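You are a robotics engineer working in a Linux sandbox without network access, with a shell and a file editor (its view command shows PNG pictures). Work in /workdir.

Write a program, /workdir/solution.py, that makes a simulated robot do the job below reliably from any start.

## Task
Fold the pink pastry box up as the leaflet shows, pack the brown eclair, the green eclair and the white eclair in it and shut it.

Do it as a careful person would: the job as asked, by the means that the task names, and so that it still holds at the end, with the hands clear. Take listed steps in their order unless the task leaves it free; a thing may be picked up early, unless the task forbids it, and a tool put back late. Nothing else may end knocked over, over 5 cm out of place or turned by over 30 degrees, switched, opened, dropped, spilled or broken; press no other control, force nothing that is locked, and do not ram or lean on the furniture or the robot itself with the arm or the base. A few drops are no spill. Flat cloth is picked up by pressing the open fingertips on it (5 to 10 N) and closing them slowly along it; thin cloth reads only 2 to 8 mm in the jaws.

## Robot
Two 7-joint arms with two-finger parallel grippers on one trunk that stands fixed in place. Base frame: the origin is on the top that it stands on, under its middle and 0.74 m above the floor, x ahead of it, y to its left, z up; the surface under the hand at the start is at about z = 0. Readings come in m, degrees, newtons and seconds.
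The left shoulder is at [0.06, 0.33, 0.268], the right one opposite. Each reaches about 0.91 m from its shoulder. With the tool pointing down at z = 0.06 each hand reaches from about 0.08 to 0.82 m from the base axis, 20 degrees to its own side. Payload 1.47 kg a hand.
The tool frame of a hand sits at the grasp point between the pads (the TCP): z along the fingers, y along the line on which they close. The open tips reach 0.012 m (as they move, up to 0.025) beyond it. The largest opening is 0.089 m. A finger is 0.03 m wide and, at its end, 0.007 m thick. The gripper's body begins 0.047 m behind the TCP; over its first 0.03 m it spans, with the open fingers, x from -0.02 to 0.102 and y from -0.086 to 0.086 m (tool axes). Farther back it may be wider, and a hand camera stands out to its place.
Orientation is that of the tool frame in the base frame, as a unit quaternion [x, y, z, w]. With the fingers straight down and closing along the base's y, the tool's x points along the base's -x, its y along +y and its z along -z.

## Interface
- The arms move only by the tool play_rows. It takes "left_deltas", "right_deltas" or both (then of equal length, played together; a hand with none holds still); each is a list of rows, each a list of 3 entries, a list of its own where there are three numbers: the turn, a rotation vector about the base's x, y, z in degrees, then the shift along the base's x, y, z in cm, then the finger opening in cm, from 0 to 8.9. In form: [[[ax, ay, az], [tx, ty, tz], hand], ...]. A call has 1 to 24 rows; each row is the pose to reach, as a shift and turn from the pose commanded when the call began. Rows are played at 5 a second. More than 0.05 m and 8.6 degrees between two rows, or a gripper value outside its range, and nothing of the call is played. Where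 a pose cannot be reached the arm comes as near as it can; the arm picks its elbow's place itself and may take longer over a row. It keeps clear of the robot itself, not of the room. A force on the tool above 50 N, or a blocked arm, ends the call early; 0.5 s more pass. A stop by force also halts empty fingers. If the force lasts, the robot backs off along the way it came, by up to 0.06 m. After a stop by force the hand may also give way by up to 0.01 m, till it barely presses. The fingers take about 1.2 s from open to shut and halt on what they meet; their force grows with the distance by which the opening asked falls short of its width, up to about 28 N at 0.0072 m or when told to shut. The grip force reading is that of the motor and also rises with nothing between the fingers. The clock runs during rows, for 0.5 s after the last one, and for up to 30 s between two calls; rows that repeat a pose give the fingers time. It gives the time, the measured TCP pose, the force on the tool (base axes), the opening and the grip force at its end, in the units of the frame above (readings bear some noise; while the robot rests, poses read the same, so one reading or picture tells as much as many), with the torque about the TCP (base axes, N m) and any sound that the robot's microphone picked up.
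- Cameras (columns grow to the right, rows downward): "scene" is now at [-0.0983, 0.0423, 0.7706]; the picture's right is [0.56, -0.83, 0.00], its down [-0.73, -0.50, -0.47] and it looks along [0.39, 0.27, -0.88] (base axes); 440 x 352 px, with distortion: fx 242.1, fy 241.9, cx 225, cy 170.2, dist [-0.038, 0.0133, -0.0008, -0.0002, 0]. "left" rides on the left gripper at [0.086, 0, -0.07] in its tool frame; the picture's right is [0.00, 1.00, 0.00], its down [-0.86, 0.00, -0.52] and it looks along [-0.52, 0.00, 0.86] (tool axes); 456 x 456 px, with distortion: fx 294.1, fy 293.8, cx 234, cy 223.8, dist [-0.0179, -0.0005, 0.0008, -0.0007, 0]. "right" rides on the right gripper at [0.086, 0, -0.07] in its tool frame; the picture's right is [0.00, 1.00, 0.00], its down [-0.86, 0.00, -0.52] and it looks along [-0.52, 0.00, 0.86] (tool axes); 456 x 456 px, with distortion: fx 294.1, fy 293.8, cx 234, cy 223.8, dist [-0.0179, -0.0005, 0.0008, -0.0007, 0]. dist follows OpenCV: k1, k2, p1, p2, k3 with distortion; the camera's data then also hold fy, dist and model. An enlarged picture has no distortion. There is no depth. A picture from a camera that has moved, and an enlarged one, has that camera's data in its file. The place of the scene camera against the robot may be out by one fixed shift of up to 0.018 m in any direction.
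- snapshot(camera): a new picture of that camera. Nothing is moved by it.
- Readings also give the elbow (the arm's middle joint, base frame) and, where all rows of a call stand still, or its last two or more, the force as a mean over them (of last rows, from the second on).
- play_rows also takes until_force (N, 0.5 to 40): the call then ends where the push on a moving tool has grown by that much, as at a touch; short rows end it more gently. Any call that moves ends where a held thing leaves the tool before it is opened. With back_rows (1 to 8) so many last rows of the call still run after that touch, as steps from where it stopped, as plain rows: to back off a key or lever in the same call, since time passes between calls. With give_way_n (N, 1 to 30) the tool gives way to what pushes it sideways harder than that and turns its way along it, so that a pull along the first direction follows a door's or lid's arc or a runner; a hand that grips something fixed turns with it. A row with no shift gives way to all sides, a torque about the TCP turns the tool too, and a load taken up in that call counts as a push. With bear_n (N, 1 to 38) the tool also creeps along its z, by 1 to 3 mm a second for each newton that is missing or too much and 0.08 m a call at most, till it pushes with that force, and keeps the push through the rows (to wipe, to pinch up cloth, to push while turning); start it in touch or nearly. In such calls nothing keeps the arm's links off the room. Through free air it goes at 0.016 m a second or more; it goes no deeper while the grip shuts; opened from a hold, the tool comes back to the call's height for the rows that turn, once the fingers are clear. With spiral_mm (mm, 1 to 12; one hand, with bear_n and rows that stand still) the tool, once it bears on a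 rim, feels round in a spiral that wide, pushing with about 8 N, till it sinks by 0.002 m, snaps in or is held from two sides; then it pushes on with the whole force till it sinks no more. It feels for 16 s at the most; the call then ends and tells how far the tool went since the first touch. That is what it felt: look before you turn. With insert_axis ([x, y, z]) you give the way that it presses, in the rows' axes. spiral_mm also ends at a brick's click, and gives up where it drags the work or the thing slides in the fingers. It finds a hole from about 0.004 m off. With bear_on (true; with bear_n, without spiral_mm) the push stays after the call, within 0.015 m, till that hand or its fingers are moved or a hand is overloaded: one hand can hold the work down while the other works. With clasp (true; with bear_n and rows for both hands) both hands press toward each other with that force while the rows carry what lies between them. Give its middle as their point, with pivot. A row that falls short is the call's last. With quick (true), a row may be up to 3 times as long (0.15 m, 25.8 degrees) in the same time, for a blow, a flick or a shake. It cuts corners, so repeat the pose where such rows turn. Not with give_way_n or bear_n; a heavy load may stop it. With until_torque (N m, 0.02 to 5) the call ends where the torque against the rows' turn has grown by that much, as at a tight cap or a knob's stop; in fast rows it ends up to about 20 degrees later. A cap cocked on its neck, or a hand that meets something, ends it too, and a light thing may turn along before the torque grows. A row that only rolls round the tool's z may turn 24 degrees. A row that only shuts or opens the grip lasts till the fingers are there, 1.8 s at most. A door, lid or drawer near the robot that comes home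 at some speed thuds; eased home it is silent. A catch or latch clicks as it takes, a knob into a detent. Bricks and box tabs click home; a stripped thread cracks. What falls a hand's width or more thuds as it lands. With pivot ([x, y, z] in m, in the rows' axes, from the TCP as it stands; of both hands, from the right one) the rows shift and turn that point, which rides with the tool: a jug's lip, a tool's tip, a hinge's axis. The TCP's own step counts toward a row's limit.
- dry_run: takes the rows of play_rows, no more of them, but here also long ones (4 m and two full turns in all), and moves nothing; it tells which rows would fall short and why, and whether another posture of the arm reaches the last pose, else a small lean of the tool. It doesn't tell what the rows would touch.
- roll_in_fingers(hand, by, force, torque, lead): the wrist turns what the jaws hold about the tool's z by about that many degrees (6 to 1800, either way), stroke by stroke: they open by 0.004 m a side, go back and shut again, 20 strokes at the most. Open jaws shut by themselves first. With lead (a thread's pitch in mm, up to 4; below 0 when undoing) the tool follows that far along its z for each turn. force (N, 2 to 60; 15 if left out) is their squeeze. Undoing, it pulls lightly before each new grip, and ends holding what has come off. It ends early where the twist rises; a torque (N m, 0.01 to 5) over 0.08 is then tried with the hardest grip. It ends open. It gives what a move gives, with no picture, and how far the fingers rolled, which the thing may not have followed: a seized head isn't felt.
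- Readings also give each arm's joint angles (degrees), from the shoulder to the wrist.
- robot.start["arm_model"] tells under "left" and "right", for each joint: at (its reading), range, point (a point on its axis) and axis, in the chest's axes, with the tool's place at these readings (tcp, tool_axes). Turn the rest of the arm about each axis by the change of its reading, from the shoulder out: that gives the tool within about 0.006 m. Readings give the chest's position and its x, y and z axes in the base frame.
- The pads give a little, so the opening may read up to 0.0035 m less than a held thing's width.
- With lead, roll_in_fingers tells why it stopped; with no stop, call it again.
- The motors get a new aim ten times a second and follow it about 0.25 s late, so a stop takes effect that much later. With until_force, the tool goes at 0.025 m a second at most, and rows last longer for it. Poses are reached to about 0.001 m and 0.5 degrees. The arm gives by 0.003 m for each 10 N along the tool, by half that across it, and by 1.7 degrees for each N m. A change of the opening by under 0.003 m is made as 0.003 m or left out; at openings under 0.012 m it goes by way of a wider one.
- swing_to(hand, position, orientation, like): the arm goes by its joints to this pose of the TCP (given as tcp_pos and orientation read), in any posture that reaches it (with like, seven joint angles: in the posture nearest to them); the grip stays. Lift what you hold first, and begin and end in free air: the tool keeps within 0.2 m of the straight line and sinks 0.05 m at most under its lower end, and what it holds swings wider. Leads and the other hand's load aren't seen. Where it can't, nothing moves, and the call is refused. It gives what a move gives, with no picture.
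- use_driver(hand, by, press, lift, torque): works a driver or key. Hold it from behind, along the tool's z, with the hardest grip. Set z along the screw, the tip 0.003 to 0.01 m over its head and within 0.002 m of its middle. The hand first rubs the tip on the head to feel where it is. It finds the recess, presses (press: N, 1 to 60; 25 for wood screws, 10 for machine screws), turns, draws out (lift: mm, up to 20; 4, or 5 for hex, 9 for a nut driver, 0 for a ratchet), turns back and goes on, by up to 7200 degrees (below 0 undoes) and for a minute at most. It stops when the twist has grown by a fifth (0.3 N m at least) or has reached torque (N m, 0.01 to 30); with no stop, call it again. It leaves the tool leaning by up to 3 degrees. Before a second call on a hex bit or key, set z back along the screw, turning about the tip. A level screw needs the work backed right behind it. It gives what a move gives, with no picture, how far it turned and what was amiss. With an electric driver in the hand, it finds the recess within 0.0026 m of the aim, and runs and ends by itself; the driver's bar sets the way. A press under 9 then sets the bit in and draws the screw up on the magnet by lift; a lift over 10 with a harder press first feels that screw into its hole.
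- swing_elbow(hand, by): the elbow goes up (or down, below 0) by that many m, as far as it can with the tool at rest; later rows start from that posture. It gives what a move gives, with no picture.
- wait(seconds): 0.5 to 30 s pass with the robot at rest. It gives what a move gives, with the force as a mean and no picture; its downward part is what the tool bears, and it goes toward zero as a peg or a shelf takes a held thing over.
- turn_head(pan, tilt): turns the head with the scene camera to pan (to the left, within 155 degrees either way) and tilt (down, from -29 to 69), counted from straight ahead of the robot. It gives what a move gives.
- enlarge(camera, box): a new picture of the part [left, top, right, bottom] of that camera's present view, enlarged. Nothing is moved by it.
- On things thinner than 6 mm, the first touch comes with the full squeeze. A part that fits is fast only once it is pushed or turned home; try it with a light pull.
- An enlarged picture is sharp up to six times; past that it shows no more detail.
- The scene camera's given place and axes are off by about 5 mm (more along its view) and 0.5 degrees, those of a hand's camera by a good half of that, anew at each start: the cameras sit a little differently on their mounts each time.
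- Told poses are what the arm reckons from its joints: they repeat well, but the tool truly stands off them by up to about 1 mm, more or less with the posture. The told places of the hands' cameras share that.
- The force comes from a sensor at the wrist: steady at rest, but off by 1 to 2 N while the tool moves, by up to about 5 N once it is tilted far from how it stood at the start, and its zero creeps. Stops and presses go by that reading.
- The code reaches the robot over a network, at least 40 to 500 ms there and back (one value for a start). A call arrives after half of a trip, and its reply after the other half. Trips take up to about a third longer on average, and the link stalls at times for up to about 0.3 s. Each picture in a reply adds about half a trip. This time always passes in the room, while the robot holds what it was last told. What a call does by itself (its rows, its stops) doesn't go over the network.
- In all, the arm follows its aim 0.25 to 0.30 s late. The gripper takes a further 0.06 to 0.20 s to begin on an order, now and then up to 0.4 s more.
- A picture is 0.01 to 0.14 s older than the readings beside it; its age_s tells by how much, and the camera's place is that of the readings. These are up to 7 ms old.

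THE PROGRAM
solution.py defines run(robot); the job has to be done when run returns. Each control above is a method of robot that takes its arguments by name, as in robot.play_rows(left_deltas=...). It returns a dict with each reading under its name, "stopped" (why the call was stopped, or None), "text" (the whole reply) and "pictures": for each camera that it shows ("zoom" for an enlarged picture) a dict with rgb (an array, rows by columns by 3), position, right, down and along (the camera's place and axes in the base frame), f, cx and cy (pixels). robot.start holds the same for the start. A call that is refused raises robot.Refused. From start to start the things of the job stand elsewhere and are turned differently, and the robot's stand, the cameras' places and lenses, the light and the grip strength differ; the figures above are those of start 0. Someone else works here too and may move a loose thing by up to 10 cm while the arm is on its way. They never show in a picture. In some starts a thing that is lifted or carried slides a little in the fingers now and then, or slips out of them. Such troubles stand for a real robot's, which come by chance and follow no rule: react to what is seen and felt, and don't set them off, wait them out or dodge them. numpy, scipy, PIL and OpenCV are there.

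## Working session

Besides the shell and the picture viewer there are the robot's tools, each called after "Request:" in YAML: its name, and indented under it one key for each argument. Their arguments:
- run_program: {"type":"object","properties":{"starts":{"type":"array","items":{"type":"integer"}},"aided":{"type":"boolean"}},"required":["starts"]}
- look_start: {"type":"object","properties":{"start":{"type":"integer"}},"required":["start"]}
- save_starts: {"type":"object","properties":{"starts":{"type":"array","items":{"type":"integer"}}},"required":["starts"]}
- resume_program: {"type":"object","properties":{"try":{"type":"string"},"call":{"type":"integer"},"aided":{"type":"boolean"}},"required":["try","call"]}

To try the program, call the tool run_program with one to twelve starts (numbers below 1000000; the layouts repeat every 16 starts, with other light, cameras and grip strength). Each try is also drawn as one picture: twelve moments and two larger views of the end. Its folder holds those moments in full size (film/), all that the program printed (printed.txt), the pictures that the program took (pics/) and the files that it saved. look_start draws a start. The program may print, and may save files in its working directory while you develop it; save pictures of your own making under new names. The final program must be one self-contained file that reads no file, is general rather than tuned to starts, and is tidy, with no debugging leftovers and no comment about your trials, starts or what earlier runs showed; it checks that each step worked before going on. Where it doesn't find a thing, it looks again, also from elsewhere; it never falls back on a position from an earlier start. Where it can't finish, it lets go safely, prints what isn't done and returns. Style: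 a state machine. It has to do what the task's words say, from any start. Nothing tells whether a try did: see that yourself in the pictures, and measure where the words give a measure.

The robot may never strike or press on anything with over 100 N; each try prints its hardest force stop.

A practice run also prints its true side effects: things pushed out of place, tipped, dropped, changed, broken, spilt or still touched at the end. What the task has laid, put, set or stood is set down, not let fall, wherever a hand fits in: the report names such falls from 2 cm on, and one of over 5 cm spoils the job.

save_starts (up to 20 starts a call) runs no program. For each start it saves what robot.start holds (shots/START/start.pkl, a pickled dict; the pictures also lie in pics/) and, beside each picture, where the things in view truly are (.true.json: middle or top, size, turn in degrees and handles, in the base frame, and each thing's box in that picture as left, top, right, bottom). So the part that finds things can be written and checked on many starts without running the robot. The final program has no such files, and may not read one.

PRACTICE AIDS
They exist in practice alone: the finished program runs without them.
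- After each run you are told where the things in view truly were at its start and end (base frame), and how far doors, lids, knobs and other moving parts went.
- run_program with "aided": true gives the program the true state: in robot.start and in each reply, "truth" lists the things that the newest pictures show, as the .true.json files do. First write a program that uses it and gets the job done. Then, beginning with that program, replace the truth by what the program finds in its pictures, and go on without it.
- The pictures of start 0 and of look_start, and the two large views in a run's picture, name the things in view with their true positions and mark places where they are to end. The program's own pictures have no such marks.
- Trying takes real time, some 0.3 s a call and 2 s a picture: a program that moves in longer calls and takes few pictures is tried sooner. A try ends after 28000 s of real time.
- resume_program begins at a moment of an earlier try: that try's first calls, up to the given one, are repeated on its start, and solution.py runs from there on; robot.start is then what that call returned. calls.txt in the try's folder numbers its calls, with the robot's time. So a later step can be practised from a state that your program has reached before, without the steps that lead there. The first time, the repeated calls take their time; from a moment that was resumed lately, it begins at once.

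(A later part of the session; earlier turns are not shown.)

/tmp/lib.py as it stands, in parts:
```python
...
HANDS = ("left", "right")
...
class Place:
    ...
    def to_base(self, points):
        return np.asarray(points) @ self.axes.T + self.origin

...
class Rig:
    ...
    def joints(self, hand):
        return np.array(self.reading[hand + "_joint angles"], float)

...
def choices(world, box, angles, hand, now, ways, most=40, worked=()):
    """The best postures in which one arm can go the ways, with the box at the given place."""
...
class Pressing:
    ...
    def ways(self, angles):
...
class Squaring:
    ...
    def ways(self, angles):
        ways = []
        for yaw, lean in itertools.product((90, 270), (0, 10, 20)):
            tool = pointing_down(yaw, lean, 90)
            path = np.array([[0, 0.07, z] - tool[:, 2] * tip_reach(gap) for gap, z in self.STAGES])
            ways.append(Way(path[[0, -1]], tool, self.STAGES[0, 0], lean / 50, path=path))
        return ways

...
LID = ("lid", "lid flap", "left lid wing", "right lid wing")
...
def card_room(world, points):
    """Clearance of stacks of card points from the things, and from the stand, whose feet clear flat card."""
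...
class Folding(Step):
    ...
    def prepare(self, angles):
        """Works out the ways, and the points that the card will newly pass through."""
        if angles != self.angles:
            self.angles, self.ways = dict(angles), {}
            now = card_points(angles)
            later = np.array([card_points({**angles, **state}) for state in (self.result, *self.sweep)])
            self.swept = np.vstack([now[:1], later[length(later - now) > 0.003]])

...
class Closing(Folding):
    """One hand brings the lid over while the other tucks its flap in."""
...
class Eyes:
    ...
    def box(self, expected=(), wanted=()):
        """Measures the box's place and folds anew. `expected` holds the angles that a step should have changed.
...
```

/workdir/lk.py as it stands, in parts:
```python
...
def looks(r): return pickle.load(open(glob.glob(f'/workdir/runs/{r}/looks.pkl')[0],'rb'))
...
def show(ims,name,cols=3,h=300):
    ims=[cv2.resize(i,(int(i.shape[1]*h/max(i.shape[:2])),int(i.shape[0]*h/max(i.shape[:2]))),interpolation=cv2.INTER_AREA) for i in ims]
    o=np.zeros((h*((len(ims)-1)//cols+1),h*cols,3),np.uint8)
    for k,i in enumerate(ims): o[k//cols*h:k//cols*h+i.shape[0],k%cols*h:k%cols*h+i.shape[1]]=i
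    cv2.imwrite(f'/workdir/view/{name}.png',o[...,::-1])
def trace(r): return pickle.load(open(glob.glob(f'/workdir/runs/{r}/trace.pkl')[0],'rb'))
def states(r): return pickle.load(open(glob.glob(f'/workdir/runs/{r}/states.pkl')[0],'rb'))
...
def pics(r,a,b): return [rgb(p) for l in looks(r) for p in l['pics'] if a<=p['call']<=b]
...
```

Request:
run_program:
  starts: [81,83,87,92,97,99,101,103,108,115]
  aided: true

```text
start 81: the program ran to its end; ended at 1088 s after 536 calls; force stops 0; side effects: none; picture: runs/078_start81/film.png
truly, at the start (base frame, m): pink pastry box middle [0.204, -0.129, 0.002], turned -20.0 degrees; eclair middle [0.161, -0.476, 0.017], turned -180.0 degrees; pink pastry box inside top [0.205, -0.128, 0.003], turned -20.0 degrees; eclair middle [0.095, -0.48, 0.017], turned -177.0 degrees; eclair middle [0.029, -0.484, 0.017], turned -174.0 degrees; pink pastry box right lid wing middle [0.354, 0.016, 0.002], turned to 0.0 degrees (shut 90.0, open 0.0); pink pastry box right back ear middle [0.332, -0.075, 0.002], turned to 0.0 degrees (shut 90.0, open 0.0); pink pastry box lid middle [0.267, 0.044, 0.002], turned to 0.0 degrees (shut 90.0, open 0.0); pink pastry box right side middle [0.301, -0.164, 0.002], turned to -0.0 degrees (shut 90.0, open 0.0); pink pastry box lid flap middle [0.296, 0.124, 0.002], turned to 0.0 degrees (shut 90.0, open 0.0); pink pastry box back wall middle [0.236, -0.04, 0.002], turned to -0.0 degrees (shut 90.0, open 0.0); eclair tray middle [0.095, -0.48, 0.005], turned -177.0 degrees; pink pastry box right front ear middle [0.268, -0.253, 0.002], turned to -0.0 degrees (shut 90.0, open 0.0); pink pastry box left lid wing middle [0.182, 0.078, 0.002], turned to 0.0 degrees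 (shut 90.0, open 0.0); pink pastry box left back ear middle [0.14, -0.006, 0.002], turned to 0.0 degrees (shut 90.0, open 0.0); pink pastry box front wall middle [0.172, -0.219, 0.002], turned to -0.0 degrees (shut 90.0, open 0.0)
truly, at the end (base frame, m): pink pastry box middle [0.253, -0.071, 0.002], turned -6.0 degrees
truly, parts that move: pink pastry box right lid wing turns from 90 (shut) to 0 (open) degrees: 0 at the start, 0 to 168.3 on the way, 87.9 at the end; pink pastry box right back ear turns from 90 (shut) to 0 (open) degrees: 0 at the start, -2.7 to 90 on the way, 89.7 at the end; pink pastry box lid turns from 90 (shut) to 0 (open) degrees: 0 at the start, -1.6 to 92.9 on the way, 92.9 at the end; pink pastry box right side turns from 90 (shut) to 0 (open) degrees: -0 at the start, -0 to 136 on the way, 89.3 at the end; pink pastry box lid flap turns from 90 (shut) to 0 (open) degrees: 0 at the start, 0 to 100.8 on the way, 86.8 at the end; pink pastry box back wall turns from 90 (shut) to 0 (open) degrees: -0 at the start, -0.7 to 90.5 on the way, 87.5 at the end; pink pastry box right front ear turns from 90 (shut) to 0 (open) degrees: -0 at the start, -2.7 to 121.4 on the way, 89.6 at the end; pink pastry box left lid wing turns from 90 (shut) to 0 (open) degrees: 0 at the start, 0 to 167.8 on the way, 87.9 at the end
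The box is folded, packed and shut.

start 83: the program ran to its end; ended at 1597 s after 729 calls; force stops 1, the hardest at 50 N; side effects: none; picture: runs/078_start83/film.png
truly, at the start (base frame, m): pink pastry box middle [0.087, -0.156, 0.002], turned -27.0 degrees; eclair middle [0.06, -0.521, 0.017], turned -31.0 degrees; pink pastry box inside top [0.088, -0.155, 0.003], turned -27.0 degrees; eclair middle [0.119, -0.551, 0.017], turned -28.0 degrees; eclair middle [0.178, -0.581, 0.017], turned -24.0 degrees; pink pastry box right lid wing middle [0.253, -0.03, 0.002], turned to 0.0 degrees (shut 90.0, open 0.0); pink pastry box right back ear middle [0.221, -0.118, 0.002], turned to 0.0 degrees (shut 90.0, open 0.0); eclair tray middle [0.119, -0.551, 0.005], turned -28.0 degrees; pink pastry box lid flap middle [0.208, 0.084, 0.002], turned to 0.0 degrees (shut 90.0, open 0.0); pink pastry box lid middle [0.17, 0.008, 0.002], turned to 0.0 degrees (shut 90.0, open 0.0); pink pastry box right side middle [0.178, -0.202, 0.002], turned to -0.0 degrees (shut 90.0, open 0.0); pink pastry box back wall middle [0.13, -0.072, 0.002], turned to -0.0 degrees (shut 90.0, open 0.0); pink pastry box left lid wing middle [0.09, 0.052, 0.002], turned to 0.0 degrees (shut 90.0, open 0.0)
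truly, at the end (base frame, m): pink pastry box inside top [0.16, -0.142, 0.003], turned -84.0 degrees
truly, parts that move: pink pastry box right lid wing turns from 90 (shut) to 0 (open) degrees: 0 at the start, 0 to 168.5 on the way, 87.9 at the end; pink pastry box right back ear turns from 90 (shut) to 0 (open) degrees: 0 at the start, -3.1 to 90 on the way, 89.5 at the end; pink pastry box lid flap turns from 90 (shut) to 0 (open) degrees: 0 at the start, 0 to 97.2 on the way, 86.5 at the end; pink pastry box lid turns from 90 (shut) to 0 (open) degrees: 0 at the start, -1.7 to 93.2 on the way, 93.2 at the end; pink pastry box right side turns from 90 (shut) to 0 (open) degrees: -0 at the start, -0 to 136.3 on the way, 89.4 at the end; pink pastry box back wall turns from 90 (shut) to 0 (open) degrees: -0 at the start, -0.8 to 90.5 on the way, 87.5 at the end; pink pastry box left lid wing turns from 90 (shut) to 0 (open) degrees: 0 at the start, 0 to 167.4 on the way, 87.9 at the end; pink pastry box right front ear turns from 90 (shut) to 0 (open) degrees: -0 at the start, -3.1 to 118.9 on the way, 89.6 at the end
The box is folded, packed and shut.

start 87: the program ran to its end; ended at 1438 s after 709 calls; force stops 0; side effects: none; picture: runs/078_start87/film.png
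truly, at the start (base frame, m): pink pastry box middle [0.076, 0.149, 0.002], turned 16.0 degrees; eclair middle [0.058, -0.185, 0.017], turned 12.0 degrees; pink pastry box inside top [0.076, 0.151, 0.003], turned 16.0 degrees; eclair middle [0.121, -0.168, 0.017], turned 15.0 degrees; eclair middle [0.185, -0.151, 0.017], turned 18.0 degrees; pink pastry box right front ear middle [0.201, 0.086, 0.002], turned to -0.0 degrees (shut 90.0, open 0.0); pink pastry box right side middle [0.175, 0.177, 0.002], turned to -0.0 degrees (shut 90.0, open 0.0); door lever middle [0.361, -0.586, 0.281], turned to -0.0 degrees (shut 0.0, open 40.0); pink pastry box right back ear middle [0.148, 0.268, 0.002], turned to 0.0 degrees (shut 90.0, open 0.0); eclair tray middle [0.121, -0.168, 0.005], turned 15.0 degrees; pink pastry box front wall middle [0.103, 0.058, 0.002], turned to -0.0 degrees (shut 90.0, open 0.0); pink pastry box wall top middle [0.111, 0.03, 0.002], turned to -0.0 degrees (shut 90.0, open 0.0); pink pastry box inner wall middle [0.119, 0.003, 0.002], turned to 0.0 degrees (shut 90.0, open 0.0); door middle [0.65, -0.586, 0.259], turned to 0.0 degrees (shut 0.0, open 100.0)
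truly, at the end (base frame, m): pink pastry box middle [0.18, 0.153, 0.002], turned -19.0 degrees; door lever middle [0.361, -0.586, 0.281], turned to -0.0 degrees (shut 0.0, open 40.0)
truly, parts that move: pink pastry box right front ear turns from 90 (shut) to 0 (open) degrees: -0 at the start, -1.5 to 122.1 on the way, 89.6 at the end; pink pastry box right side turns from 90 (shut) to 0 (open) degrees: -0 at the start, -0 to 135.3 on the way, 89.4 at the end; door lever turns from 0 (shut) to 40 (open) degrees: -0 at the start, -0 to -0 on the way, -0 at the end; pink pastry box right back ear turns from 90 (shut) to 0 (open) degrees: 0 at the start, -35.7 to 90 on the way, 89.5 at the end; pink pastry box front wall turns from 90 (shut) to 0 (open) degrees: -0 at the start, -0.1 to 99.9 on the way, 89.5 at the end; pink pastry box wall top turns from 90 (shut) to 0 (open) degrees: -0 at the start, -0.4 to 83.5 on the way, 81.7 at the end; pink pastry box inner wall turns from 90 (shut) to 0 (open) degrees: 0 at the start, 0 to 131.1 on the way, 97.4 at the end; door turns from 0 (shut) to 100 (open) degrees: 0 at the start, 0 to 0 on the way, 0 at the end
The box is folded, packed and shut.

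start 92: the program ran to its end; ended at 1967 s after 818 calls; force stops 1, the hardest at 50 N; side effects: none; picture: runs/078_start92/film.png
truly, at the start (base frame, m): pink pastry box middle [0.128, -0.177, 0.002], turned 25.0 degrees; eclair middle [0.082, -0.585, 0.017], turned 114.0 degrees; pink pastry box inside top [0.127, -0.175, 0.003], turned 25.0 degrees; eclair middle [0.051, -0.526, 0.017], turned 117.0 degrees; eclair middle [0.021, -0.468, 0.017], turned 120.0 degrees; pink pastry box right side middle [0.22, -0.134, 0.002], turned to -0.0 degrees (shut 90.0, open 0.0); door lever middle [0.361, -0.886, 0.281], turned to -0.0 degrees (shut 0.0, open 40.0); pink pastry box right front ear middle [0.26, -0.22, 0.002], turned to -0.0 degrees (shut 90.0, open 0.0); pink pastry box right back ear middle [0.18, -0.048, 0.002], turned to 0.0 degrees (shut 90.0, open 0.0); eclair tray middle [0.051, -0.526, 0.005], turned 117.0 degrees; pink pastry box right lid wing middle [0.131, 0.031, 0.002], turned to 0.0 degrees (shut 90.0, open 0.0); pink pastry box front wall middle [0.167, -0.263, 0.002], turned to -0.0 degrees (shut 90.0, open 0.0); pink pastry box wall top middle [0.179, -0.289, 0.002], turned to -0.0 degrees (shut 90.0, open 0.0); pink pastry box back wall middle [0.088, -0.091, 0.002], turned to -0.0 degrees (shut 90.0, open 0.0); pink pastry box inner wall middle [0.191, -0.315, 0.002], turned to 0.0 degrees (shut 90.0, open 0.0)
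truly, at the end (base frame, m): pink pastry box middle [0.118, 0.127, 0.002], turned -97.0 degrees
truly, parts that move: pink pastry box right side turns from 90 (shut) to 0 (open) degrees: -0 at the start, -0 to 136.2 on the way, 89.5 at the end; door lever turns from 0 (shut) to 40 (open) degrees: -0 at the start, -0 to -0 on the way, -0 at the end; pink pastry box right front ear turns from 90 (shut) to 0 (open) degrees: -0 at the start, -3 to 119.3 on the way, 89.6 at the end; pink pastry box right back ear turns from 90 (shut) to 0 (open) degrees: 0 at the start, -3 to 90 on the way, 89.7 at the end; pink pastry box right lid wing turns from 90 (shut) to 0 (open) degrees: 0 at the start, 0 to 166.8 on the way, 87.9 at the end; pink pastry box front wall turns from 90 (shut) to 0 (open) degrees: -0 at the start, -0.1 to 99.1 on the way, 89.5 at the end; pink pastry box wall top turns from 90 (shut) to 0 (open) degrees: -0 at the start, -0.8 to 81.5 on the way, 79.7 at the end; pink pastry box back wall turns from 90 (shut) to 0 (open) degrees: -0 at the start, -0.8 to 90.5 on the way, 87.6 at the end
The box is folded, packed and shut.

start 97: the program ran to its end; ended at 1451 s after 605 calls; force stops 0; side effects: none; picture: runs/078_start97/film.png
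truly, at the start (base frame, m): pink pastry box middle [0.204, -0.129, 0.002], turned -20.0 degrees; eclair middle [0.161, -0.476, 0.017], turned -180.0 degrees; pink pastry box inside top [0.205, -0.128, 0.003], turned -20.0 degrees; eclair middle [0.095, -0.48, 0.017], turned -177.0 degrees; eclair middle [0.029, -0.484, 0.017], turned -174.0 degrees; pink pastry box right lid wing middle [0.354, 0.016, 0.002], turned to 0.0 degrees (shut 90.0, open 0.0); pink pastry box right back ear middle [0.332, -0.075, 0.002], turned to 0.0 degrees (shut 90.0, open 0.0); pink pastry box lid middle [0.267, 0.044, 0.002], turned to 0.0 degrees (shut 90.0, open 0.0); pink pastry box lid flap middle [0.296, 0.124, 0.002], turned to 0.0 degrees (shut 90.0, open 0.0); pink pastry box right side middle [0.301, -0.164, 0.002], turned to -0.0 degrees (shut 90.0, open 0.0); pink pastry box back wall middle [0.236, -0.04, 0.002], turned to -0.0 degrees (shut 90.0, open 0.0); pink pastry box left lid wing middle [0.182, 0.078, 0.002], turned to 0.0 degrees (shut 90.0, open 0.0); pink pastry box right front ear middle [0.268, -0.253, 0.002], turned to -0.0 degrees (shut 90.0, open 0.0); pink pastry box left back ear middle [0.14, -0.006, 0.002], turned to 0.0 degrees (shut 90.0, open 0.0); eclair tray middle [0.095, -0.48, 0.005], turned -177.0 degrees; pink pastry box front wall middle [0.172, -0.219, 0.002], turned to -0.0 degrees (shut 90.0, open 0.0)
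truly, at the end (base frame, m): pink pastry box middle [0.29, -0.092, 0.002], turned 7.0 degrees; pink pastry box inside top [0.289, -0.09, 0.003], turned 7.0 degrees
truly, parts that move: pink pastry box right lid wing turns from 90 (shut) to 0 (open) degrees: 0 at the start, -0.4 to 166.5 on the way, 87.9 at the end; pink pastry box right back ear turns from 90 (shut) to 0 (open) degrees: 0 at the start, -3 to 90 on the way, 89.6 at the end; pink pastry box lid turns from 90 (shut) to 0 (open) degrees: 0 at the start, -1.7 to 93.7 on the way, 93.7 at the end; pink pastry box lid flap turns from 90 (shut) to 0 (open) degrees: 0 at the start, 0 to 100.7 on the way, 86.1 at the end; pink pastry box right side turns from 90 (shut) to 0 (open) degrees: -0 at the start, -0 to 136.3 on the way, 89.4 at the end; pink pastry box back wall turns from 90 (shut) to 0 (open) degrees: -0 at the start, -0.8 to 90.5 on the way, 87.6 at the end; pink pastry box left lid wing turns from 90 (shut) to 0 (open) degrees: 0 at the start, 0 to 168.1 on the way, 88 at the end; pink pastry box right front ear turns from 90 (shut) to 0 (open) degrees: -0 at the start, -3 to 117.3 on the way, 89.6 at the end
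The box is folded, packed and shut.

start 99: the program ran to its end; ended at 1632 s after 732 calls; force stops 0; side effects: none; picture: runs/078_start99/film.png
truly, at the start (base frame, m): pink pastry box middle [0.087, -0.156, 0.002], turned -27.0 degrees; eclair middle [0.06, -0.521, 0.017], turned -31.0 degrees; pink pastry box inside top [0.088, -0.155, 0.003], turned -27.0 degrees; eclair middle [0.119, -0.551, 0.017], turned -28.0 degrees; eclair middle [0.178, -0.581, 0.017], turned -24.0 degrees; pink pastry box right lid wing middle [0.253, -0.03, 0.002], turned to 0.0 degrees (shut 90.0, open 0.0); eclair tray middle [0.119, -0.551, 0.005], turned -28.0 degrees; pink pastry box right back ear middle [0.221, -0.118, 0.002], turned to 0.0 degrees (shut 90.0, open 0.0); pink pastry box lid middle [0.17, 0.008, 0.002], turned to 0.0 degrees (shut 90.0, open 0.0); pink pastry box lid flap middle [0.208, 0.084, 0.002], turned to 0.0 degrees (shut 90.0, open 0.0); pink pastry box right side middle [0.178, -0.202, 0.002], turned to -0.0 degrees (shut 90.0, open 0.0); pink pastry box back wall middle [0.13, -0.072, 0.002], turned to -0.0 degrees (shut 90.0, open 0.0); pink pastry box left lid wing middle [0.09, 0.052, 0.002], turned to 0.0 degrees (shut 90.0, open 0.0)
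truly, at the end (base frame, m): pink pastry box middle [0.161, -0.159, 0.002], turned -78.0 degrees; pink pastry box inside top [0.163, -0.159, 0.003], turned -78.0 degrees
truly, parts that move: pink pastry box right lid wing turns from 90 (shut) to 0 (open) degrees: 0 at the start, 0 to 167 on the way, 87.9 at the end; pink pastry box right back ear turns from 90 (shut) to 0 (open) degrees: 0 at the start, 0 to 90 on the way, 89.6 at the end; pink pastry box lid turns from 90 (shut) to 0 (open) degrees: 0 at the start, -1.6 to 93.5 on the way, 93.5 at the end; pink pastry box lid flap turns from 90 (shut) to 0 (open) degrees: 0 at the start, 0 to 98.8 on the way, 86.3 at the end; pink pastry box right side turns from 90 (shut) to 0 (open) degrees: -0 at the start, -0 to 122.9 on the way, 89.4 at the end; pink pastry box back wall turns from 90 (shut) to 0 (open) degrees: -0 at the start, -0.8 to 90.5 on the way, 87.6 at the end; pink pastry box left lid wing turns from 90 (shut) to 0 (open) degrees: 0 at the start, 0 to 167.7 on the way, 87.9 at the end; pink pastry box inner wall turns from 90 (shut) to 0 (open) degrees: 0 at the start, -0.1 to 128 on the way, 98.2 at the end
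The box is folded, packed and shut.

start 101: the program ran to its end; ended at 1612 s after 818 calls; force stops 0; side effects: none; picture: runs/078_start101/film.png
truly, at the start (base frame, m): pink pastry box middle [0.147, -0.176, 0.002], turned 0.0 degrees; eclair middle [0.056, -0.6, 0.017], turned 48.0 degrees; pink pastry box inside top [0.147, -0.174, 0.003], turned 0.0 degrees; eclair middle [0.098, -0.549, 0.017], turned 51.0 degrees; eclair middle [0.139, -0.498, 0.017], turned 54.0 degrees; eclair tray middle [0.098, -0.549, 0.005], turned 51.0 degrees; pink pastry box right back ear middle [0.248, -0.081, 0.002], turned to 0.0 degrees (shut 90.0, open 0.0); pink pastry box right lid wing middle [0.237, 0.012, 0.002], turned to 0.0 degrees (shut 90.0, open 0.0); pink pastry box right side middle [0.249, -0.175, 0.002], turned to -0.0 degrees (shut 90.0, open 0.0); pink pastry box right front ear middle [0.25, -0.27, 0.002], turned to -0.0 degrees (shut 90.0, open 0.0); pink pastry box back wall middle [0.146, -0.081, 0.002], turned to -0.0 degrees (shut 90.0, open 0.0); pink pastry box lid middle [0.146, 0.009, 0.002], turned to -0.0 degrees (shut 90.0, open 0.0); pink pastry box lid flap middle [0.145, 0.093, 0.002], turned to 0.0 degrees (shut 90.0, open 0.0)
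truly, at the end (base frame, m): pink pastry box middle [0.155, -0.097, 0.002], turned -72.0 degrees
truly, parts that move: pink pastry box right back ear turns from 90 (shut) to 0 (open) degrees: 0 at the start, -3.1 to 90 on the way, 89.5 at the end; pink pastry box right lid wing turns from 90 (shut) to 0 (open) degrees: 0 at the start, 0 to 168.2 on the way, 87.9 at the end; pink pastry box right side turns from 90 (shut) to 0 (open) degrees: -0 at the start, -0 to 136.3 on the way, 89.6 at the end; pink pastry box right front ear turns from 90 (shut) to 0 (open) degrees: -0 at the start, -3.1 to 120.3 on the way, 89.6 at the end; pink pastry box back wall turns from 90 (shut) to 0 (open) degrees: -0 at the start, -0.7 to 90.5 on the way, 87.6 at the end; pink pastry box lid turns from 90 (shut) to 0 (open) degrees: -0 at the start, -1.6 to 94.4 on the way, 94.4 at the end; pink pastry box lid flap turns from 90 (shut) to 0 (open) degrees: 0 at the start, 0 to 98.4 on the way, 85.4 at the end; pink pastry box inner wall turns from 90 (shut) to 0 (open) degrees: 0 at the start, 0 to 127.7 on the way, 97.8 at the end
The box is folded, packed and shut.

start 103: the program ran to its end; ended at 1454 s after 776 calls; force stops 0; side effects: none; picture: runs/078_start103/film.png
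truly, at the start (base frame, m): pink pastry box middle [0.076, 0.149, 0.002], turned 16.0 degrees; eclair middle [0.058, -0.185, 0.017], turned 12.0 degrees; pink pastry box inside top [0.076, 0.151, 0.003], turned 16.0 degrees; eclair middle [0.121, -0.168, 0.017], turned 15.0 degrees; eclair middle [0.185, -0.151, 0.017], turned 18.0 degrees; pink pastry box right front ear middle [0.201, 0.086, 0.002], turned to -0.0 degrees (shut 90.0, open 0.0); eclair tray middle [0.121, -0.168, 0.005], turned 15.0 degrees; door lever middle [0.361, -0.586, 0.281], turned to -0.0 degrees (shut 0.0, open 40.0); pink pastry box right side middle [0.175, 0.177, 0.002], turned to -0.0 degrees (shut 90.0, open 0.0); pink pastry box inner wall middle [0.119, 0.003, 0.002], turned to 0.0 degrees (shut 90.0, open 0.0); pink pastry box wall top middle [0.111, 0.03, 0.002], turned to -0.0 degrees (shut 90.0, open 0.0); pink pastry box right back ear middle [0.148, 0.268, 0.002], turned to 0.0 degrees (shut 90.0, open 0.0); pink pastry box front wall middle [0.103, 0.058, 0.002], turned to -0.0 degrees (shut 90.0, open 0.0)
truly, at the end (base frame, m): pink pastry box middle [0.186, 0.092, 0.002], turned -95.0 degrees; door lever middle [0.361, -0.586, 0.281], turned to -0.0 degrees (shut 0.0, open 40.0)
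truly, parts that move: pink pastry box right front ear turns from 90 (shut) to 0 (open) degrees: -0 at the start, -6.7 to 123.1 on the way, 89.6 at the end; door lever turns from 0 (shut) to 40 (open) degrees: -0 at the start, -0 to -0 on the way, -0 at the end; pink pastry box right side turns from 90 (shut) to 0 (open) degrees: -0 at the start, -0 to 138.2 on the way, 89.8 at the end; pink pastry box inner wall turns from 90 (shut) to 0 (open) degrees: 0 at the start, 0 to 132.8 on the way, 100.6 at the end; pink pastry box wall top turns from 90 (shut) to 0 (open) degrees: -0 at the start, -1.1 to 80.4 on the way, 78.4 at the end; pink pastry box right back ear turns from 90 (shut) to 0 (open) degrees: 0 at the start, -36.9 to 90 on the way, 89.5 at the end; pink pastry box front wall turns from 90 (shut) to 0 (open) degrees: -0 at the start, -0 to 100.5 on the way, 89.6 at the end; pink pastry box left front ear turns from 90 (shut) to 0 (open) degrees: -0 at the start, -4.7 to 123.1 on the way, 89.6 at the end
The box is folded, packed and shut.

start 108: the program ran to its end; ended at 1816 s after 839 calls; force stops 0; side effects: sus box lid is still touched; sus box flap is still touched; picture: runs/078_start108/film.png
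truly, at the start (base frame, m): pink pastry box middle [0.128, -0.177, 0.002], turned 25.0 degrees; eclair middle [0.082, -0.585, 0.017], turned 114.0 degrees; pink pastry box inside top [0.127, -0.175, 0.003], turned 25.0 degrees; eclair middle [0.051, -0.526, 0.017], turned 117.0 degrees; eclair middle [0.021, -0.468, 0.017], turned 120.0 degrees; eclair tray middle [0.051, -0.526, 0.005], turned 117.0 degrees; pink pastry box right front ear middle [0.26, -0.22, 0.002], turned to -0.0 degrees (shut 90.0, open 0.0); pink pastry box right side middle [0.22, -0.134, 0.002], turned to -0.0 degrees (shut 90.0, open 0.0); pink pastry box right back ear middle [0.18, -0.048, 0.002], turned to 0.0 degrees (shut 90.0, open 0.0); pink pastry box front wall middle [0.167, -0.263, 0.002], turned to -0.0 degrees (shut 90.0, open 0.0); pink pastry box wall top middle [0.179, -0.289, 0.002], turned to -0.0 degrees (shut 90.0, open 0.0)
truly, at the end (base frame, m): pink pastry box middle [0.15, -0.103, 0.002], turned -74.0 degrees; eclair middle [0.171, -0.151, 0.016], turned 107.0 degrees; pink pastry box inside top [0.152, -0.103, 0.003], turned -74.0 degrees; eclair middle [0.141, -0.054, 0.016], turned -74.0 degrees; eclair middle [0.155, -0.101, 0.016], turned -73.0 degrees; pink pastry box lid flap middle [0.215, -0.085, 0.182], turned to 40.0 degrees (shut 90.0, open 0.0); pink pastry box left lid wing middle [0.2, -0.013, 0.105], turned to 86.7 degrees (shut 90.0, open 0.0); pink pastry box lid middle [0.239, -0.078, 0.104], turned to 47.8 degrees (shut 90.0, open 0.0); pink pastry box right lid wing middle [0.24, -0.153, 0.105], turned to 86.5 degrees (shut 90.0, open 0.0); pink pastry box left back ear middle [0.202, -0.038, 0.028], turned to 86.1 degrees (shut 90.0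, open 0.0); pink pastry box left side middle [0.129, -0.029, 0.027], turned to 88.7 degrees (shut 90.0, open 0.0); pink pastry box back wall middle [0.232, -0.08, 0.021], turned to 50.6 degrees (shut 90.0, open 0.0); pink pastry box wall top middle [0.087, -0.121, 0.053], turned to 79.4 degrees (shut 90.0, open 0.0); pink pastry box right back ear middle [0.229, -0.131, 0.028], turned to 86.2 degrees (shut 90.0, open 0.0); pink pastry box inner wall middle [0.09, -0.12, 0.029], turned to 99.7 degrees (shut 90.0, open 0.0); pink pastry box right side middle [0.172, -0.177, 0.027], turned to 88.7 degrees (shut 90.0, open 0.0)
truly, parts that move: pink pastry box right front ear turns from 90 (shut) to 0 (open) degrees: -0 at the start, -4.9 to 120.4 on the way, 89.6 at the end; pink pastry box right side turns from 90 (shut) to 0 (open) degrees: -0 at the start, -0 to 137.3 on the way, 88.7 at the end; pink pastry box right back ear turns from 90 (shut) to 0 (open) degrees: 0 at the start, -4.9 to 90 on the way, 86.2 at the end; pink pastry box front wall turns from 90 (shut) to 0 (open) degrees: -0 at the start, -0.1 to 99.4 on the way, 89.5 at the end; pink pastry box wall top turns from 90 (shut) to 0 (open) degrees: -0 at the start, -0.4 to 81.8 on the way, 79.4 at the end; pink pastry box inner wall turns from 90 (shut) to 0 (open) degrees: 0 at the start, 0 to 131.3 on the way, 99.7 at the end; pink pastry box left side turns from 90 (shut) to 0 (open) degrees: -0 at the start, -0 to 136.3 on the way, 88.7 at the end; pink pastry box left back ear turns from 90 (shut) to 0 (open) degrees: 0 at the start, -3 to 90 on the way, 86.1 at the end
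Not done: folding the lid

start 115: the program ran to its end; ended at 1598 s after 759 calls; force stops 1, the hardest at 50 N; side effects: eclair green is still touched; eclair was let fall 3 cm into its place; picture: runs/078_start115/film.png
truly, at the start (base frame, m): pink pastry box middle [0.087, -0.156, 0.002], turned -27.0 degrees; eclair middle [0.06, -0.521, 0.017], turned -31.0 degrees; pink pastry box inside top [0.088, -0.155, 0.003], turned -27.0 degrees; eclair middle [0.119, -0.551, 0.017], turned -28.0 degrees; eclair middle [0.178, -0.581, 0.017], turned -24.0 degrees; pink pastry box right lid wing middle [0.253, -0.03, 0.002], turned to 0.0 degrees (shut 90.0, open 0.0); eclair tray middle [0.119, -0.551, 0.005], turned -28.0 degrees; pink pastry box right back ear middle [0.221, -0.118, 0.002], turned to 0.0 degrees (shut 90.0, open 0.0); pink pastry box lid flap middle [0.208, 0.084, 0.002], turned to 0.0 degrees (shut 90.0, open 0.0); pink pastry box lid middle [0.17, 0.008, 0.002], turned to 0.0 degrees (shut 90.0, open 0.0); pink pastry box right side middle [0.178, -0.202, 0.002], turned to -0.0 degrees (shut 90.0, open 0.0); pink pastry box back wall middle [0.13, -0.072, 0.002], turned to -0.0 degrees (shut 90.0, open 0.0)
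truly, at the end (base frame, m): pink pastry box middle [0.165, -0.141, 0.002], turned -72.0 degrees; eclair middle [0.099, -0.506, 0.02], turned -22.0 degrees; pink pastry box inside top [0.167, -0.14, 0.003], turned -72.0 degrees; eclair middle [0.123, -0.553, 0.017], turned -32.0 degrees; eclair middle [0.178, -0.582, 0.017], turned -25.0 degrees; eclair tray middle [0.119, -0.551, 0.005], turned -28.0 degrees; pink pastry box right side middle [0.189, -0.214, 0.027], turned to 89.2 degrees (shut 90.0, open 0.0); pink pastry box front wall middle [0.099, -0.162, 0.027], turned to 89.5 degrees (shut 90.0, open 0.0); pink pastry box wall top middle [0.103, -0.161, 0.053], turned to 79.1 degrees (shut 90.0, open 0.0); pink pastry box inner wall middle [0.106, -0.16, 0.029], turned to 100.0 degrees (shut 90.0, open 0.0); pink pastry box right back ear middle [0.244, -0.166, 0.027], turned to 87.6 degrees (shut 90.0, open 0.0); pink pastry box right lid wing middle [0.334, -0.162, 0.086], turned to 86.6 degrees (shut 90.0, open 0.0); pink pastry box back wall middle [0.251, -0.112, 0.016], turned to 34.5 degrees (shut 90.0, open 0.0); pink pastry box left side middle [0.141, -0.067, 0.027], turned to 88.7 degrees (shut 90.0, open 0.0)
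truly, parts that move: pink pastry box right lid wing turns from 90 (shut) to 0 (open) degrees: 0 at the start, 0 to 167.7 on the way, 86.6 at the end; pink pastry box right back ear turns from 90 (shut) to 0 (open) degrees: 0 at the start, -2 to 87.8 on the way, 87.6 at the end; pink pastry box lid flap turns from 90 (shut) to 0 (open) degrees: 0 at the start, 0 to 97.3 on the way, 47.8 at the end; pink pastry box lid turns from 90 (shut) to 0 (open) degrees: 0 at the start, -1.8 to 8.4 on the way, 2.2 at the end; pink pastry box right side turns from 90 (shut) to 0 (open) degrees: -0 at the start, -0 to 135.5 on the way, 89.2 at the end; pink pastry box back wall turns from 90 (shut) to 0 (open) degrees: -0 at the start, -1.4 to 58.1 on the way, 34.5 at the end; pink pastry box inner wall turns from 90 (shut) to 0 (open) degrees: 0 at the start, 0 to 130.7 on the way, 100 at the end; pink pastry box right front ear turns from 90 (shut) to 0 (open) degrees: -0 at the start, -52.8 to 117.6 on the way, 89.6 at the end
Not done: packing the brown eclair, packing the green eclair, making room for the last eclair, packing the white eclair, folding the lid
```

```bash
cd /workdir; for s in 81 83 87 92 97 99 101 103; do echo "== $s"; grep -B1 TROUBLE runs/078_start$s/log.txt | grep -v '^--' | cut -c1-150; done; for s in 108 115; do echo "== $s"; grep -n TROUBLE runs/078_start$s/log.txt | head -3 | cut -c1-100; tail -42 runs/078_start$s/log.txt | cut -c1-190; done
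```

```text
== 81
CARRY #464 t965 
TROUBLE stopped in row 15 (right hand): the held thing left the tool; the commanded pose is now the measured one carry:2476 carry:2191 go_along:1958 t
== 83
SHIFT #53 t108 
TROUBLE stopped in row 7 (left hand): the force on the tool passed its limit at 50 N (the readings are from after the  shift:2416 do:1987 through:436
== 87
== 92
FOLD #55 t126 rs 2
TROUBLE stopped in row 5 (left hand): the force on the tool passed its limit at 50 N (the readings are from after the  fold:2444 do:1330 through:436
== 97
== 99
== 101
FOLD #198 t402 rfe 2
TROUBLE no free way for the arms fold:2441 take_places:751 travel:2623 travel:743
== 103
  astray
TROUBLE folding the left lid wing has not worked fold:2446
== 108
68:TROUBLE folding the lid has not worked fold:2446
73:TROUBLE no place on the table serves for the next step shift:2411 best_track:2401
79:TROUBLE no place on the table serves for the next step shift:2411 best_track:2401
PICK #561 t1177 
  ecl g
CARRY #578 t1232 
FIND_ECLAIR #590 t1257 
  ecl bg (-37 5 0.3) (35 5 -0.3)
FOLD #591 t1257 ftle 0
SHIFT #607 t1276 
SHIFT #628 t1332 
PICK #643 t1370 
  ecl w
CARRY #659 t1396 
FIND_ECLAIR #671 t1419 
  ecl wbg (0 3 1.5) (-51 3 -1.3) (51 3 1.5)
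FOLD #672 t1419 l 4
  box  bw=69 l=56 lf=33  v5
TROUBLE folding the lid has not worked fold:2446
RECOVER #727 t1541 
SHIFT #730 t1541 
  ecl 
  lf (-196 -246 91.2) 10
TROUBLE no place on the table serves for the next step shift:2411 best_track:2401
RECOVER #740 t1591 
  box  ERR(3 1 -0.0) v6
SHIFT #752 t1606 
  ecl 
  lf (-197 -245 90.8) 9
TROUBLE no place on the table serves for the next step shift:2411 best_track:2401
RECOVER #763 t1654 
  box (155 -101 -73.3) ERR(3 2 -0.1) v6
SHIFT #775 t1669 
  ecl 
  lf (-197 -245 90.8) 9
TROUBLE no place on the table serves for the next step shift:2411 best_track:2401
RECOVER #785 t1712 
  box  bw=63 ERR(3 1 -0.0) v6
SHIFT #798 t1728 
  ecl 
  lf (-197 -246 91.0) 10
TROUBLE no place on the table serves for the next step shift:2411 best_track:2401
RECOVER #813 t1778 
TROUBLE the box is not to be made out recover:2517 box:1922
END t1816 real 3591 left 1
== 115
9:TROUBLE stopped in row 8 (left hand): the force on the tool passed its limit at 50 N (the readings
54:TROUBLE stopped in row 7 (right hand): the held thing left the tool; the commanded pose is now th
60:TROUBLE the fingers met something beside the eclair pick:2469 pick:2184
SHIFT #540 t1173 
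FOLD #557 t1222 bw 1
  box  bw=14 
FOLD #581 t1260 bw 3
  box  bw=29 l=13 ERRl+10
SHIFT #614 t1323 
PICK #614 t1323 
  ecl wbg
CARRY #635 t1390 
TROUBLE stopped in row 7 (right hand): the held thing left the tool; the commanded pose is now the measured one carry:2476 carry:2191 go_along:1958 through:436
RECOVER #637 t1393 
FIND_ECLAIR #642 t1398 
  ecl bg
PICK #643 t1398 
  ecl bwg
TROUBLE the fingers met something beside the eclair pick:2469 pick:2184
RECOVER #652 t1414 
FIND_ECLAIR #657 t1419 
  ecl bwg
PICK #658 t1419 
  ecl bwg
TROUBLE the fingers met something beside the eclair pick:2469 pick:2184
RECOVER #667 t1435 
FIND_ECLAIR #672 t1440 
  ecl bwg
PICK #673 t1440 
  ecl b
TROUBLE the fingers met something beside the eclair pick:2469 pick:2184
RECOVER #685 t1462 
FIND_ECLAIR #690 t1467 
  ecl b
SHIFT #691 t1467 
PICK #715 t1530 
  ecl wbg
TROUBLE the fingers met something beside the eclair pick:2469 pick:2184
RECOVER #734 t1560 
FIND_ECLAIR #739 t1565 
  ecl wbg
PICK #740 t1565 
  ecl b
TROUBLE the fingers met something beside the eclair pick:2469 pick:2184
END t1598 real 3492 left 5
```

```bash
cd /workdir; ./py <<'E'
r='078_start108'
tr(r,690,730);ang(r,672,760,'bw l lf llw rlw')
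for l in looks(r):
    if 672<=l['before']['call']<=730: print(l['kind'],[(p['call'],p['camera']) for p in l['pics']],[round(l['after']['angles'][n]) for n in('back wall','lid','lid flap')])
show(pics(r,690,727)[:8],'a',4,300)
for r,a,b in(('078_start83',60,75),('078_start115',55,85),('078_start92',66,86)):
    print(r);n=[t[0] for t in trace(r) if 'passed its limit' in str(t[3].get('stopped'))][0];tr(r,n-3,n)
E
```

```text
695 r 4 [ -1.9 -84.9  66.8] F [ 1. -0. -1.] 17 
696 r 8 [ -2.7 -84.6  62.1] F [ 0.  0. -1.] 17 stopped in row 5 (
697 r 4 [ -1.8 -84.4  60.1] F [-2.  2. 10.] 19 
698 l 24 [  0.1  98.3 180.5] F [ 0.  1. -0.] 0 
699 l 4 [  0.6  55.4 175.5] F [1. 1. 1.] 0 
700 l 15 [  0.7  13.1 120.2] F [1. 1. 1.] 0 
701 l 9 [ 0.5 45.  86.7] F [-0.  1.  1.] 85 
702 r 7 [   0.6 -115.9   77.4] F [ 0. -0. -2.] 16 stopped in row 7 (
703 r 2 [  -2.1 -125.8   88.1] F [ 0. -0. -1.] 16 
704 r 3 [  -2.2 -125.1  138.4] F [ 1. -0. -1.] 0 
705 l 3 [ 0.4 45.  76. ] F [0. 0. 2.] 85 
706 r 18 [ 13.2 -72.8  93.5] F [ 0. -9. -8.] 0 
707 l 6 [ 4.3 49.7 71.1] F [-3.  6. 21.] 90 
707 r 6 [ 14.3 -76.8  76.3] F [  2.  -8. -11.] 0 
708 r 5 [ -11.3 -140.7  102.1] F [ 1. -0. -1.] 0 stopped in row 5 (
709 r 2 [ -11.2 -141.3  101.6] F [ 1. -1. -1.] 0 
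710 l 8 [ 0.5 45.  42.2] F [-3. -0. 11.] 87 
711 l 12 [ 0.3 47.6 90.6] F [0. 0. 0.] 85 
715 l 1 [ 0.4 47.8 90.4] F [-0.  1.  0.] 89 
691 conf [ 0.9 -0.1  0.2] [163.6 -97.2 290.2] bw33 l2 lf6 llw87 rlw87
711 box [0.5 1.  0. ] [ 160.1 -100.9  290.3] bw68 l57 lf33 llw87 rlw87
727 box [-0.2  0.5 -0. ] [ 160.1 -100.9  290.3] bw68 l57 lf33 llw87 rlw87
740 box [ 2.5  1.4 -0. ] [ 160.1 -101.   290.2] bw62 l57 lf34 llw87 rlw87
eclairs [(672, 'right')] [33, 2, 5]
confirm_box [(692, 'left'), (693, 'right'), (694, 'scene')] [33, 2, 5]
box [(712, 'left'), (713, 'right'), (714, 'scene'), (726, 'left'), (727, 'scene')] [69, 56, 33]
box [(728, 'left'), (729, 'right'), (730, 'scene')] [68, 56, 34]
078_start83
65 l 4 [19.3 37.7 32.6] F [-0. -0.  0.] 0 
66 l 10 [19.4 37.5 27.4] F [-0. -0.  0.] 0 stopped in row 7 (
67 l 10 [39.4 24.4 27.6] F [-0. -0.  1.] 0 stopped in row 7 (
078_start115
69 l 4 [19.7 42.9 32.5] F [-0. -0.  1.] 0 
70 l 11 [20.6 42.7 27.5] F [-0.  0.  1.] 0 stopped in row 8 (
71 l 10 [48.8 36.6 27.4] F [0. 0. 1.] 0 stopped in row 8 (
078_start92
74 r 10 [152.3 -49.2  20.1] F [-0.  0.  0.] 0 
75 r 1 [152.2 -48.8  25.5] F [-0.  0.  0.] 0 
76 r 17 [143.1 -48.7  25.9] F [1. 1. 0.] 0 stopped in row 13 
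77 r 13 [141.  -49.5  25.6] F [-0.  0.  0.] 0 stopped in row 5 (
```

View /workdir/view/a.png

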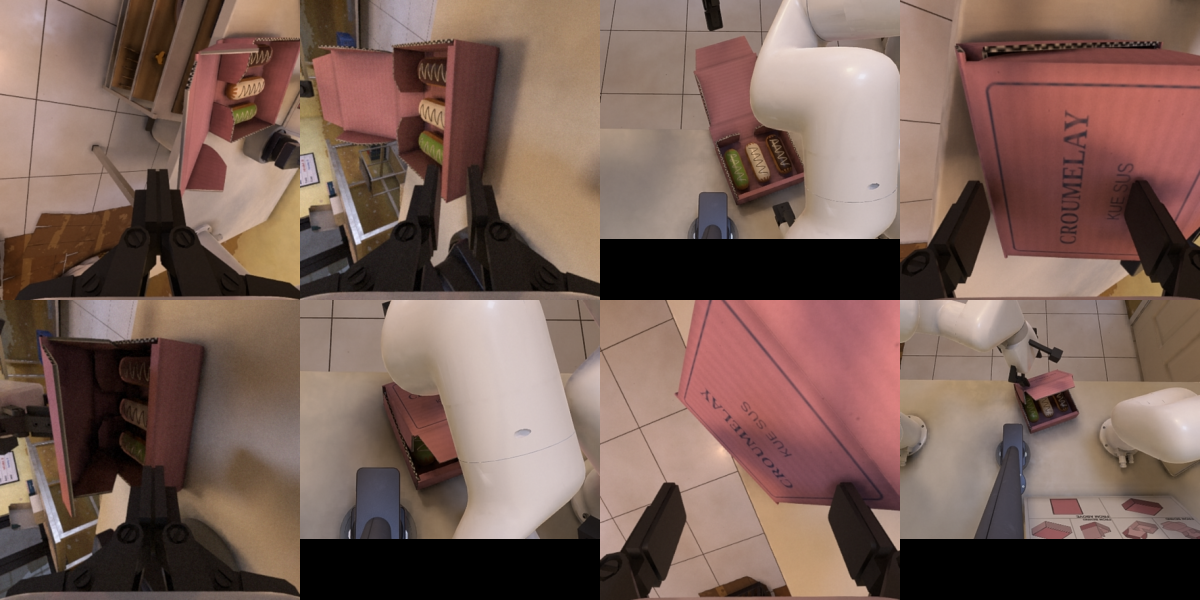

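```bash
cd /workdir; sed -n 28,56p runs/078_start108/log.txt | tr '\n' '|'; ./py <<'E'
r='078_start108';print()
ang(r,440,700,'bw l lf')
s=[s for n,s in states(r) if n=='shift' and s['call']==730][0];j,w=job(s);c=Closing();c.prepare(w.angles)
print(card_room(w,w.box.to_base(c.swept)),len(c.work.ways(w.angles)),len(c.holder.ways(w.angles)))
for h in HANDS: print(h,len(choices(w,w.box,w.angles,h,j.rig.joints(h),c.work.ways(w.angles),40,LID)),len(choices(w,w.box,w.angles,h,j.rig.joints(h),c.holder.ways(w.angles),40,())),len(choices(w,w.box,w.angles,h,j.rig.joints(h),c.holder.ways(w.angles),40,LID)))
for r,n in(('078_start83',67),('078_start115',71),('078_start92',77)):
    for t in trace(r):
        if t[0]==n: print(t[3]['stopped'][:260]);print({k:(np.array([x[1] for x in v])[[0,1,2,-1]].round(2).tolist() if 'delt' in k else v) for k,v in t[2].items()},t[3]['left_joint angles'])
tr('078_start92',69,77)
for t in trace('078_start92'):
    if 70<=t[0]<=77: print(t[0],t[3]['left_force'],t[3]['left_tcp_pos'],{k:v for k,v in t[2].items() if 'delt' not in k})
E
```

```text
  box  fw=86 wt=85 iw=104 ls=90 lfe=84 rs=89 rfe=85 |FOLD #345 t708 rlw 2|  box  lfe=90 |  box  rlw=87 |FOLD #374 t772 llw 2|  box  llw=88 |SHIFT #398 t823 |FOLD #423 t888 lf 2|  astray|  box  lf=45 |REVIEW #452 t946 |FOLD #455 t946 bw 2|  box  bw=20 ERRlf+29|FOLD #484 t1000 bw 3|  box  ERRlf+29|  box  bw=35 lf=5 |SHIFT #508 t1044 |  box (163 125 -111.8) |SHIFT #534 t1102 |PICK #534 t1102 |  ecl wbg|CARRY #548 t1152 |FIND_ECLAIR #560 t1177 |  ecl b (35 3 0.5)|SHIFT #561 t1177 |PICK #561 t1177 |  ecl g|CARRY #578 t1232 |FIND_ECLAIR #590 t1257 |
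449 box [-0.1 -0.5  0. ] [160.7 -37.7 187. ] bw-0 l0 lf47
452 box [-0.2 -0.5  0.1] [160.7 -37.7 187. ] bw-0 l0 lf47
468 conf [-0.5 -0.5  0.2] [160.7 -37.7 187. ] bw-0 l0 lf47
481 box [-0.6 -0.4  0.4] [160.7 -37.4 187.3] bw21 l-1 lf16
494 conf [ 0.  -0.5 -0. ] [160.8 -37.3 187.3] bw21 l-1 lf16
505 box [ 0.3 -0.6  0. ] [158.8 -37.1 185.8] bw35 l2 lf6
522 conf [-0.5 -0.2  0.6] [157.  -34.7 187.4] bw34 l2 lf6
531 box [-0.1 -0.7  0.2] [162.8 126.  248. ] bw34 l2 lf6
540 conf [ 0.  -0.8  0.1] [163. 126. 248.] bw32 l1 lf5
551 conf [ 0.  -0.2 -0.1] [162.8 126.  248. ] bw34 l2 lf6
570 conf [ 0.1 -0.7  0. ] [163. 126. 248.] bw32 l1 lf5
581 conf [ 0.4 -0.6  0.1] [162.9 126.  248. ] bw34 l2 lf6
596 conf [-0.  -0.2  0.2] [162.7 126.1 248. ] bw33 l2 lf5
604 box [-0.  -0.2  0.1] [162.7 126.1 248. ] bw33 l2 lf5
616 conf [-0.4 -0.9  0.4] [162.8 126.1 248. ] bw33 l2 lf5
625 box [ 0.4 -1.1  0.8] [187.7 -32.2 267.3] bw33 l2 lf5
631 conf [ 0.2 -1.3  0.7] [187.7 -32.2 267.3] bw33 l2 lf5
640 box [ 0.3 -0.   0.2] [163.6 -97.2 290.2] bw33 l2 lf5
651 conf [0.3 0.2 0. ] [163.7 -97.2 290.2] bw33 l2 lf5
662 conf [-0.2  0.4 -0.1] [163.6 -97.2 290.2] bw33 l2 lf5
691 conf [ 0.9 -0.1  0.2] [163.6 -97.2 290.2] bw33 l2 lf6
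(0.19282099047628318, 0.0284705369025507) 2 6
left 0 8 8
right 0 0 0
stopped in row 7 (left hand): the force on the tool passed its limit at 50 N (the readings are from after the stop); the commanded pose is now the measured one
{'left_deltas': [[-0.04, 0.0, -0.49], [-0.08, 0.01, -0.99], [0.53, -0.71, -0.99], [4.82, -5.71, -0.99]]} [61.4, 23.9, 19.8, 124.1, -14.2, 33.9, 64.3]
stopped in row 8 (left hand): the force on the tool passed its limit at 50 N (the readings are from after the stop); the commanded pose is now the measured one
{'left_deltas': [[-0.02, 0.03, -0.49], [-0.05, 0.06, -0.98], [0.58, -0.35, -0.98], [4.99, -3.26, -0.98]]} [56.9, 23.5, 22.2, 125.4, -15.0, 33.4, 63.4]
stopped in row 5 (left hand): the force on the tool passed its limit at 50 N (the readings are from after the stop); the commanded pose is now the measured one
{'right_deltas': [[-1.13, -0.51, -0.41], [-1.13, -0.51, -0.41], [-1.13, -0.51, -0.41], [0.63, 0.28, 0.47]]} [65.0, 25.4, 22.3, 124.7, -58.5, 27.9, -79.6]
70 l 4 [-27.2  -4.6  35.6] F [ 0. -0.  0.] 0 
71 l 10 [-27.   -5.   31.1] F [-0. -0.  1.] 0 stopped in row 7 (
72 l 13 [-26.4  -4.1  30.6] F [-8. -4. 32.] 0 
73 r 4 [152.  -48.7  29.5] F [-0.  0.  0.] 0 
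74 r 10 [152.3 -49.2  20.1] F [-0.  0.  0.] 0 
75 r 1 [152.2 -48.8  25.5] F [-0.  0.  0.] 0 
76 r 17 [143.1 -48.7  25.9] F [1. 1. 0.] 0 stopped in row 13 
77 r 13 [141.  -49.5  25.6] F [-0.  0.  0.] 0 stopped in row 5 (
70 [0.2, -0.1, 0.1] [0.1044, -0.1923, 0.0356] {'until_force': 8}
71 [0.0, -0.2, 0.7] [0.1047, -0.1925, 0.0311] {'until_force': 2}
72 [-5.9, -6.6, 31.6] [0.1049, -0.1915, 0.0306] {'bear_n': 30.217215675224345, 'bear_on': True, 'insert_axis': [0.21160927278519331, 0.5197512756589039, -0.8276956730116835]}
73 [-5.6, -6.4, 31.9] [0.105, -0.1914, 0.0306] {'until_force': 8}
74 [-5.6, -6.2, 31.8] [0.1051, -0.1913, 0.0306] {'until_force': 2}
75 [-5.5, -6.1, 32.0] [0.1051, -0.1913, 0.0306] {}
76 [-5.4, -6.2, 32.1] [0.1052, -0.1912, 0.0306] {'until_force': 2.5}
77 [0.2, 0.9, 2.3] [0.1048, -0.1907, 0.0313] {}
```

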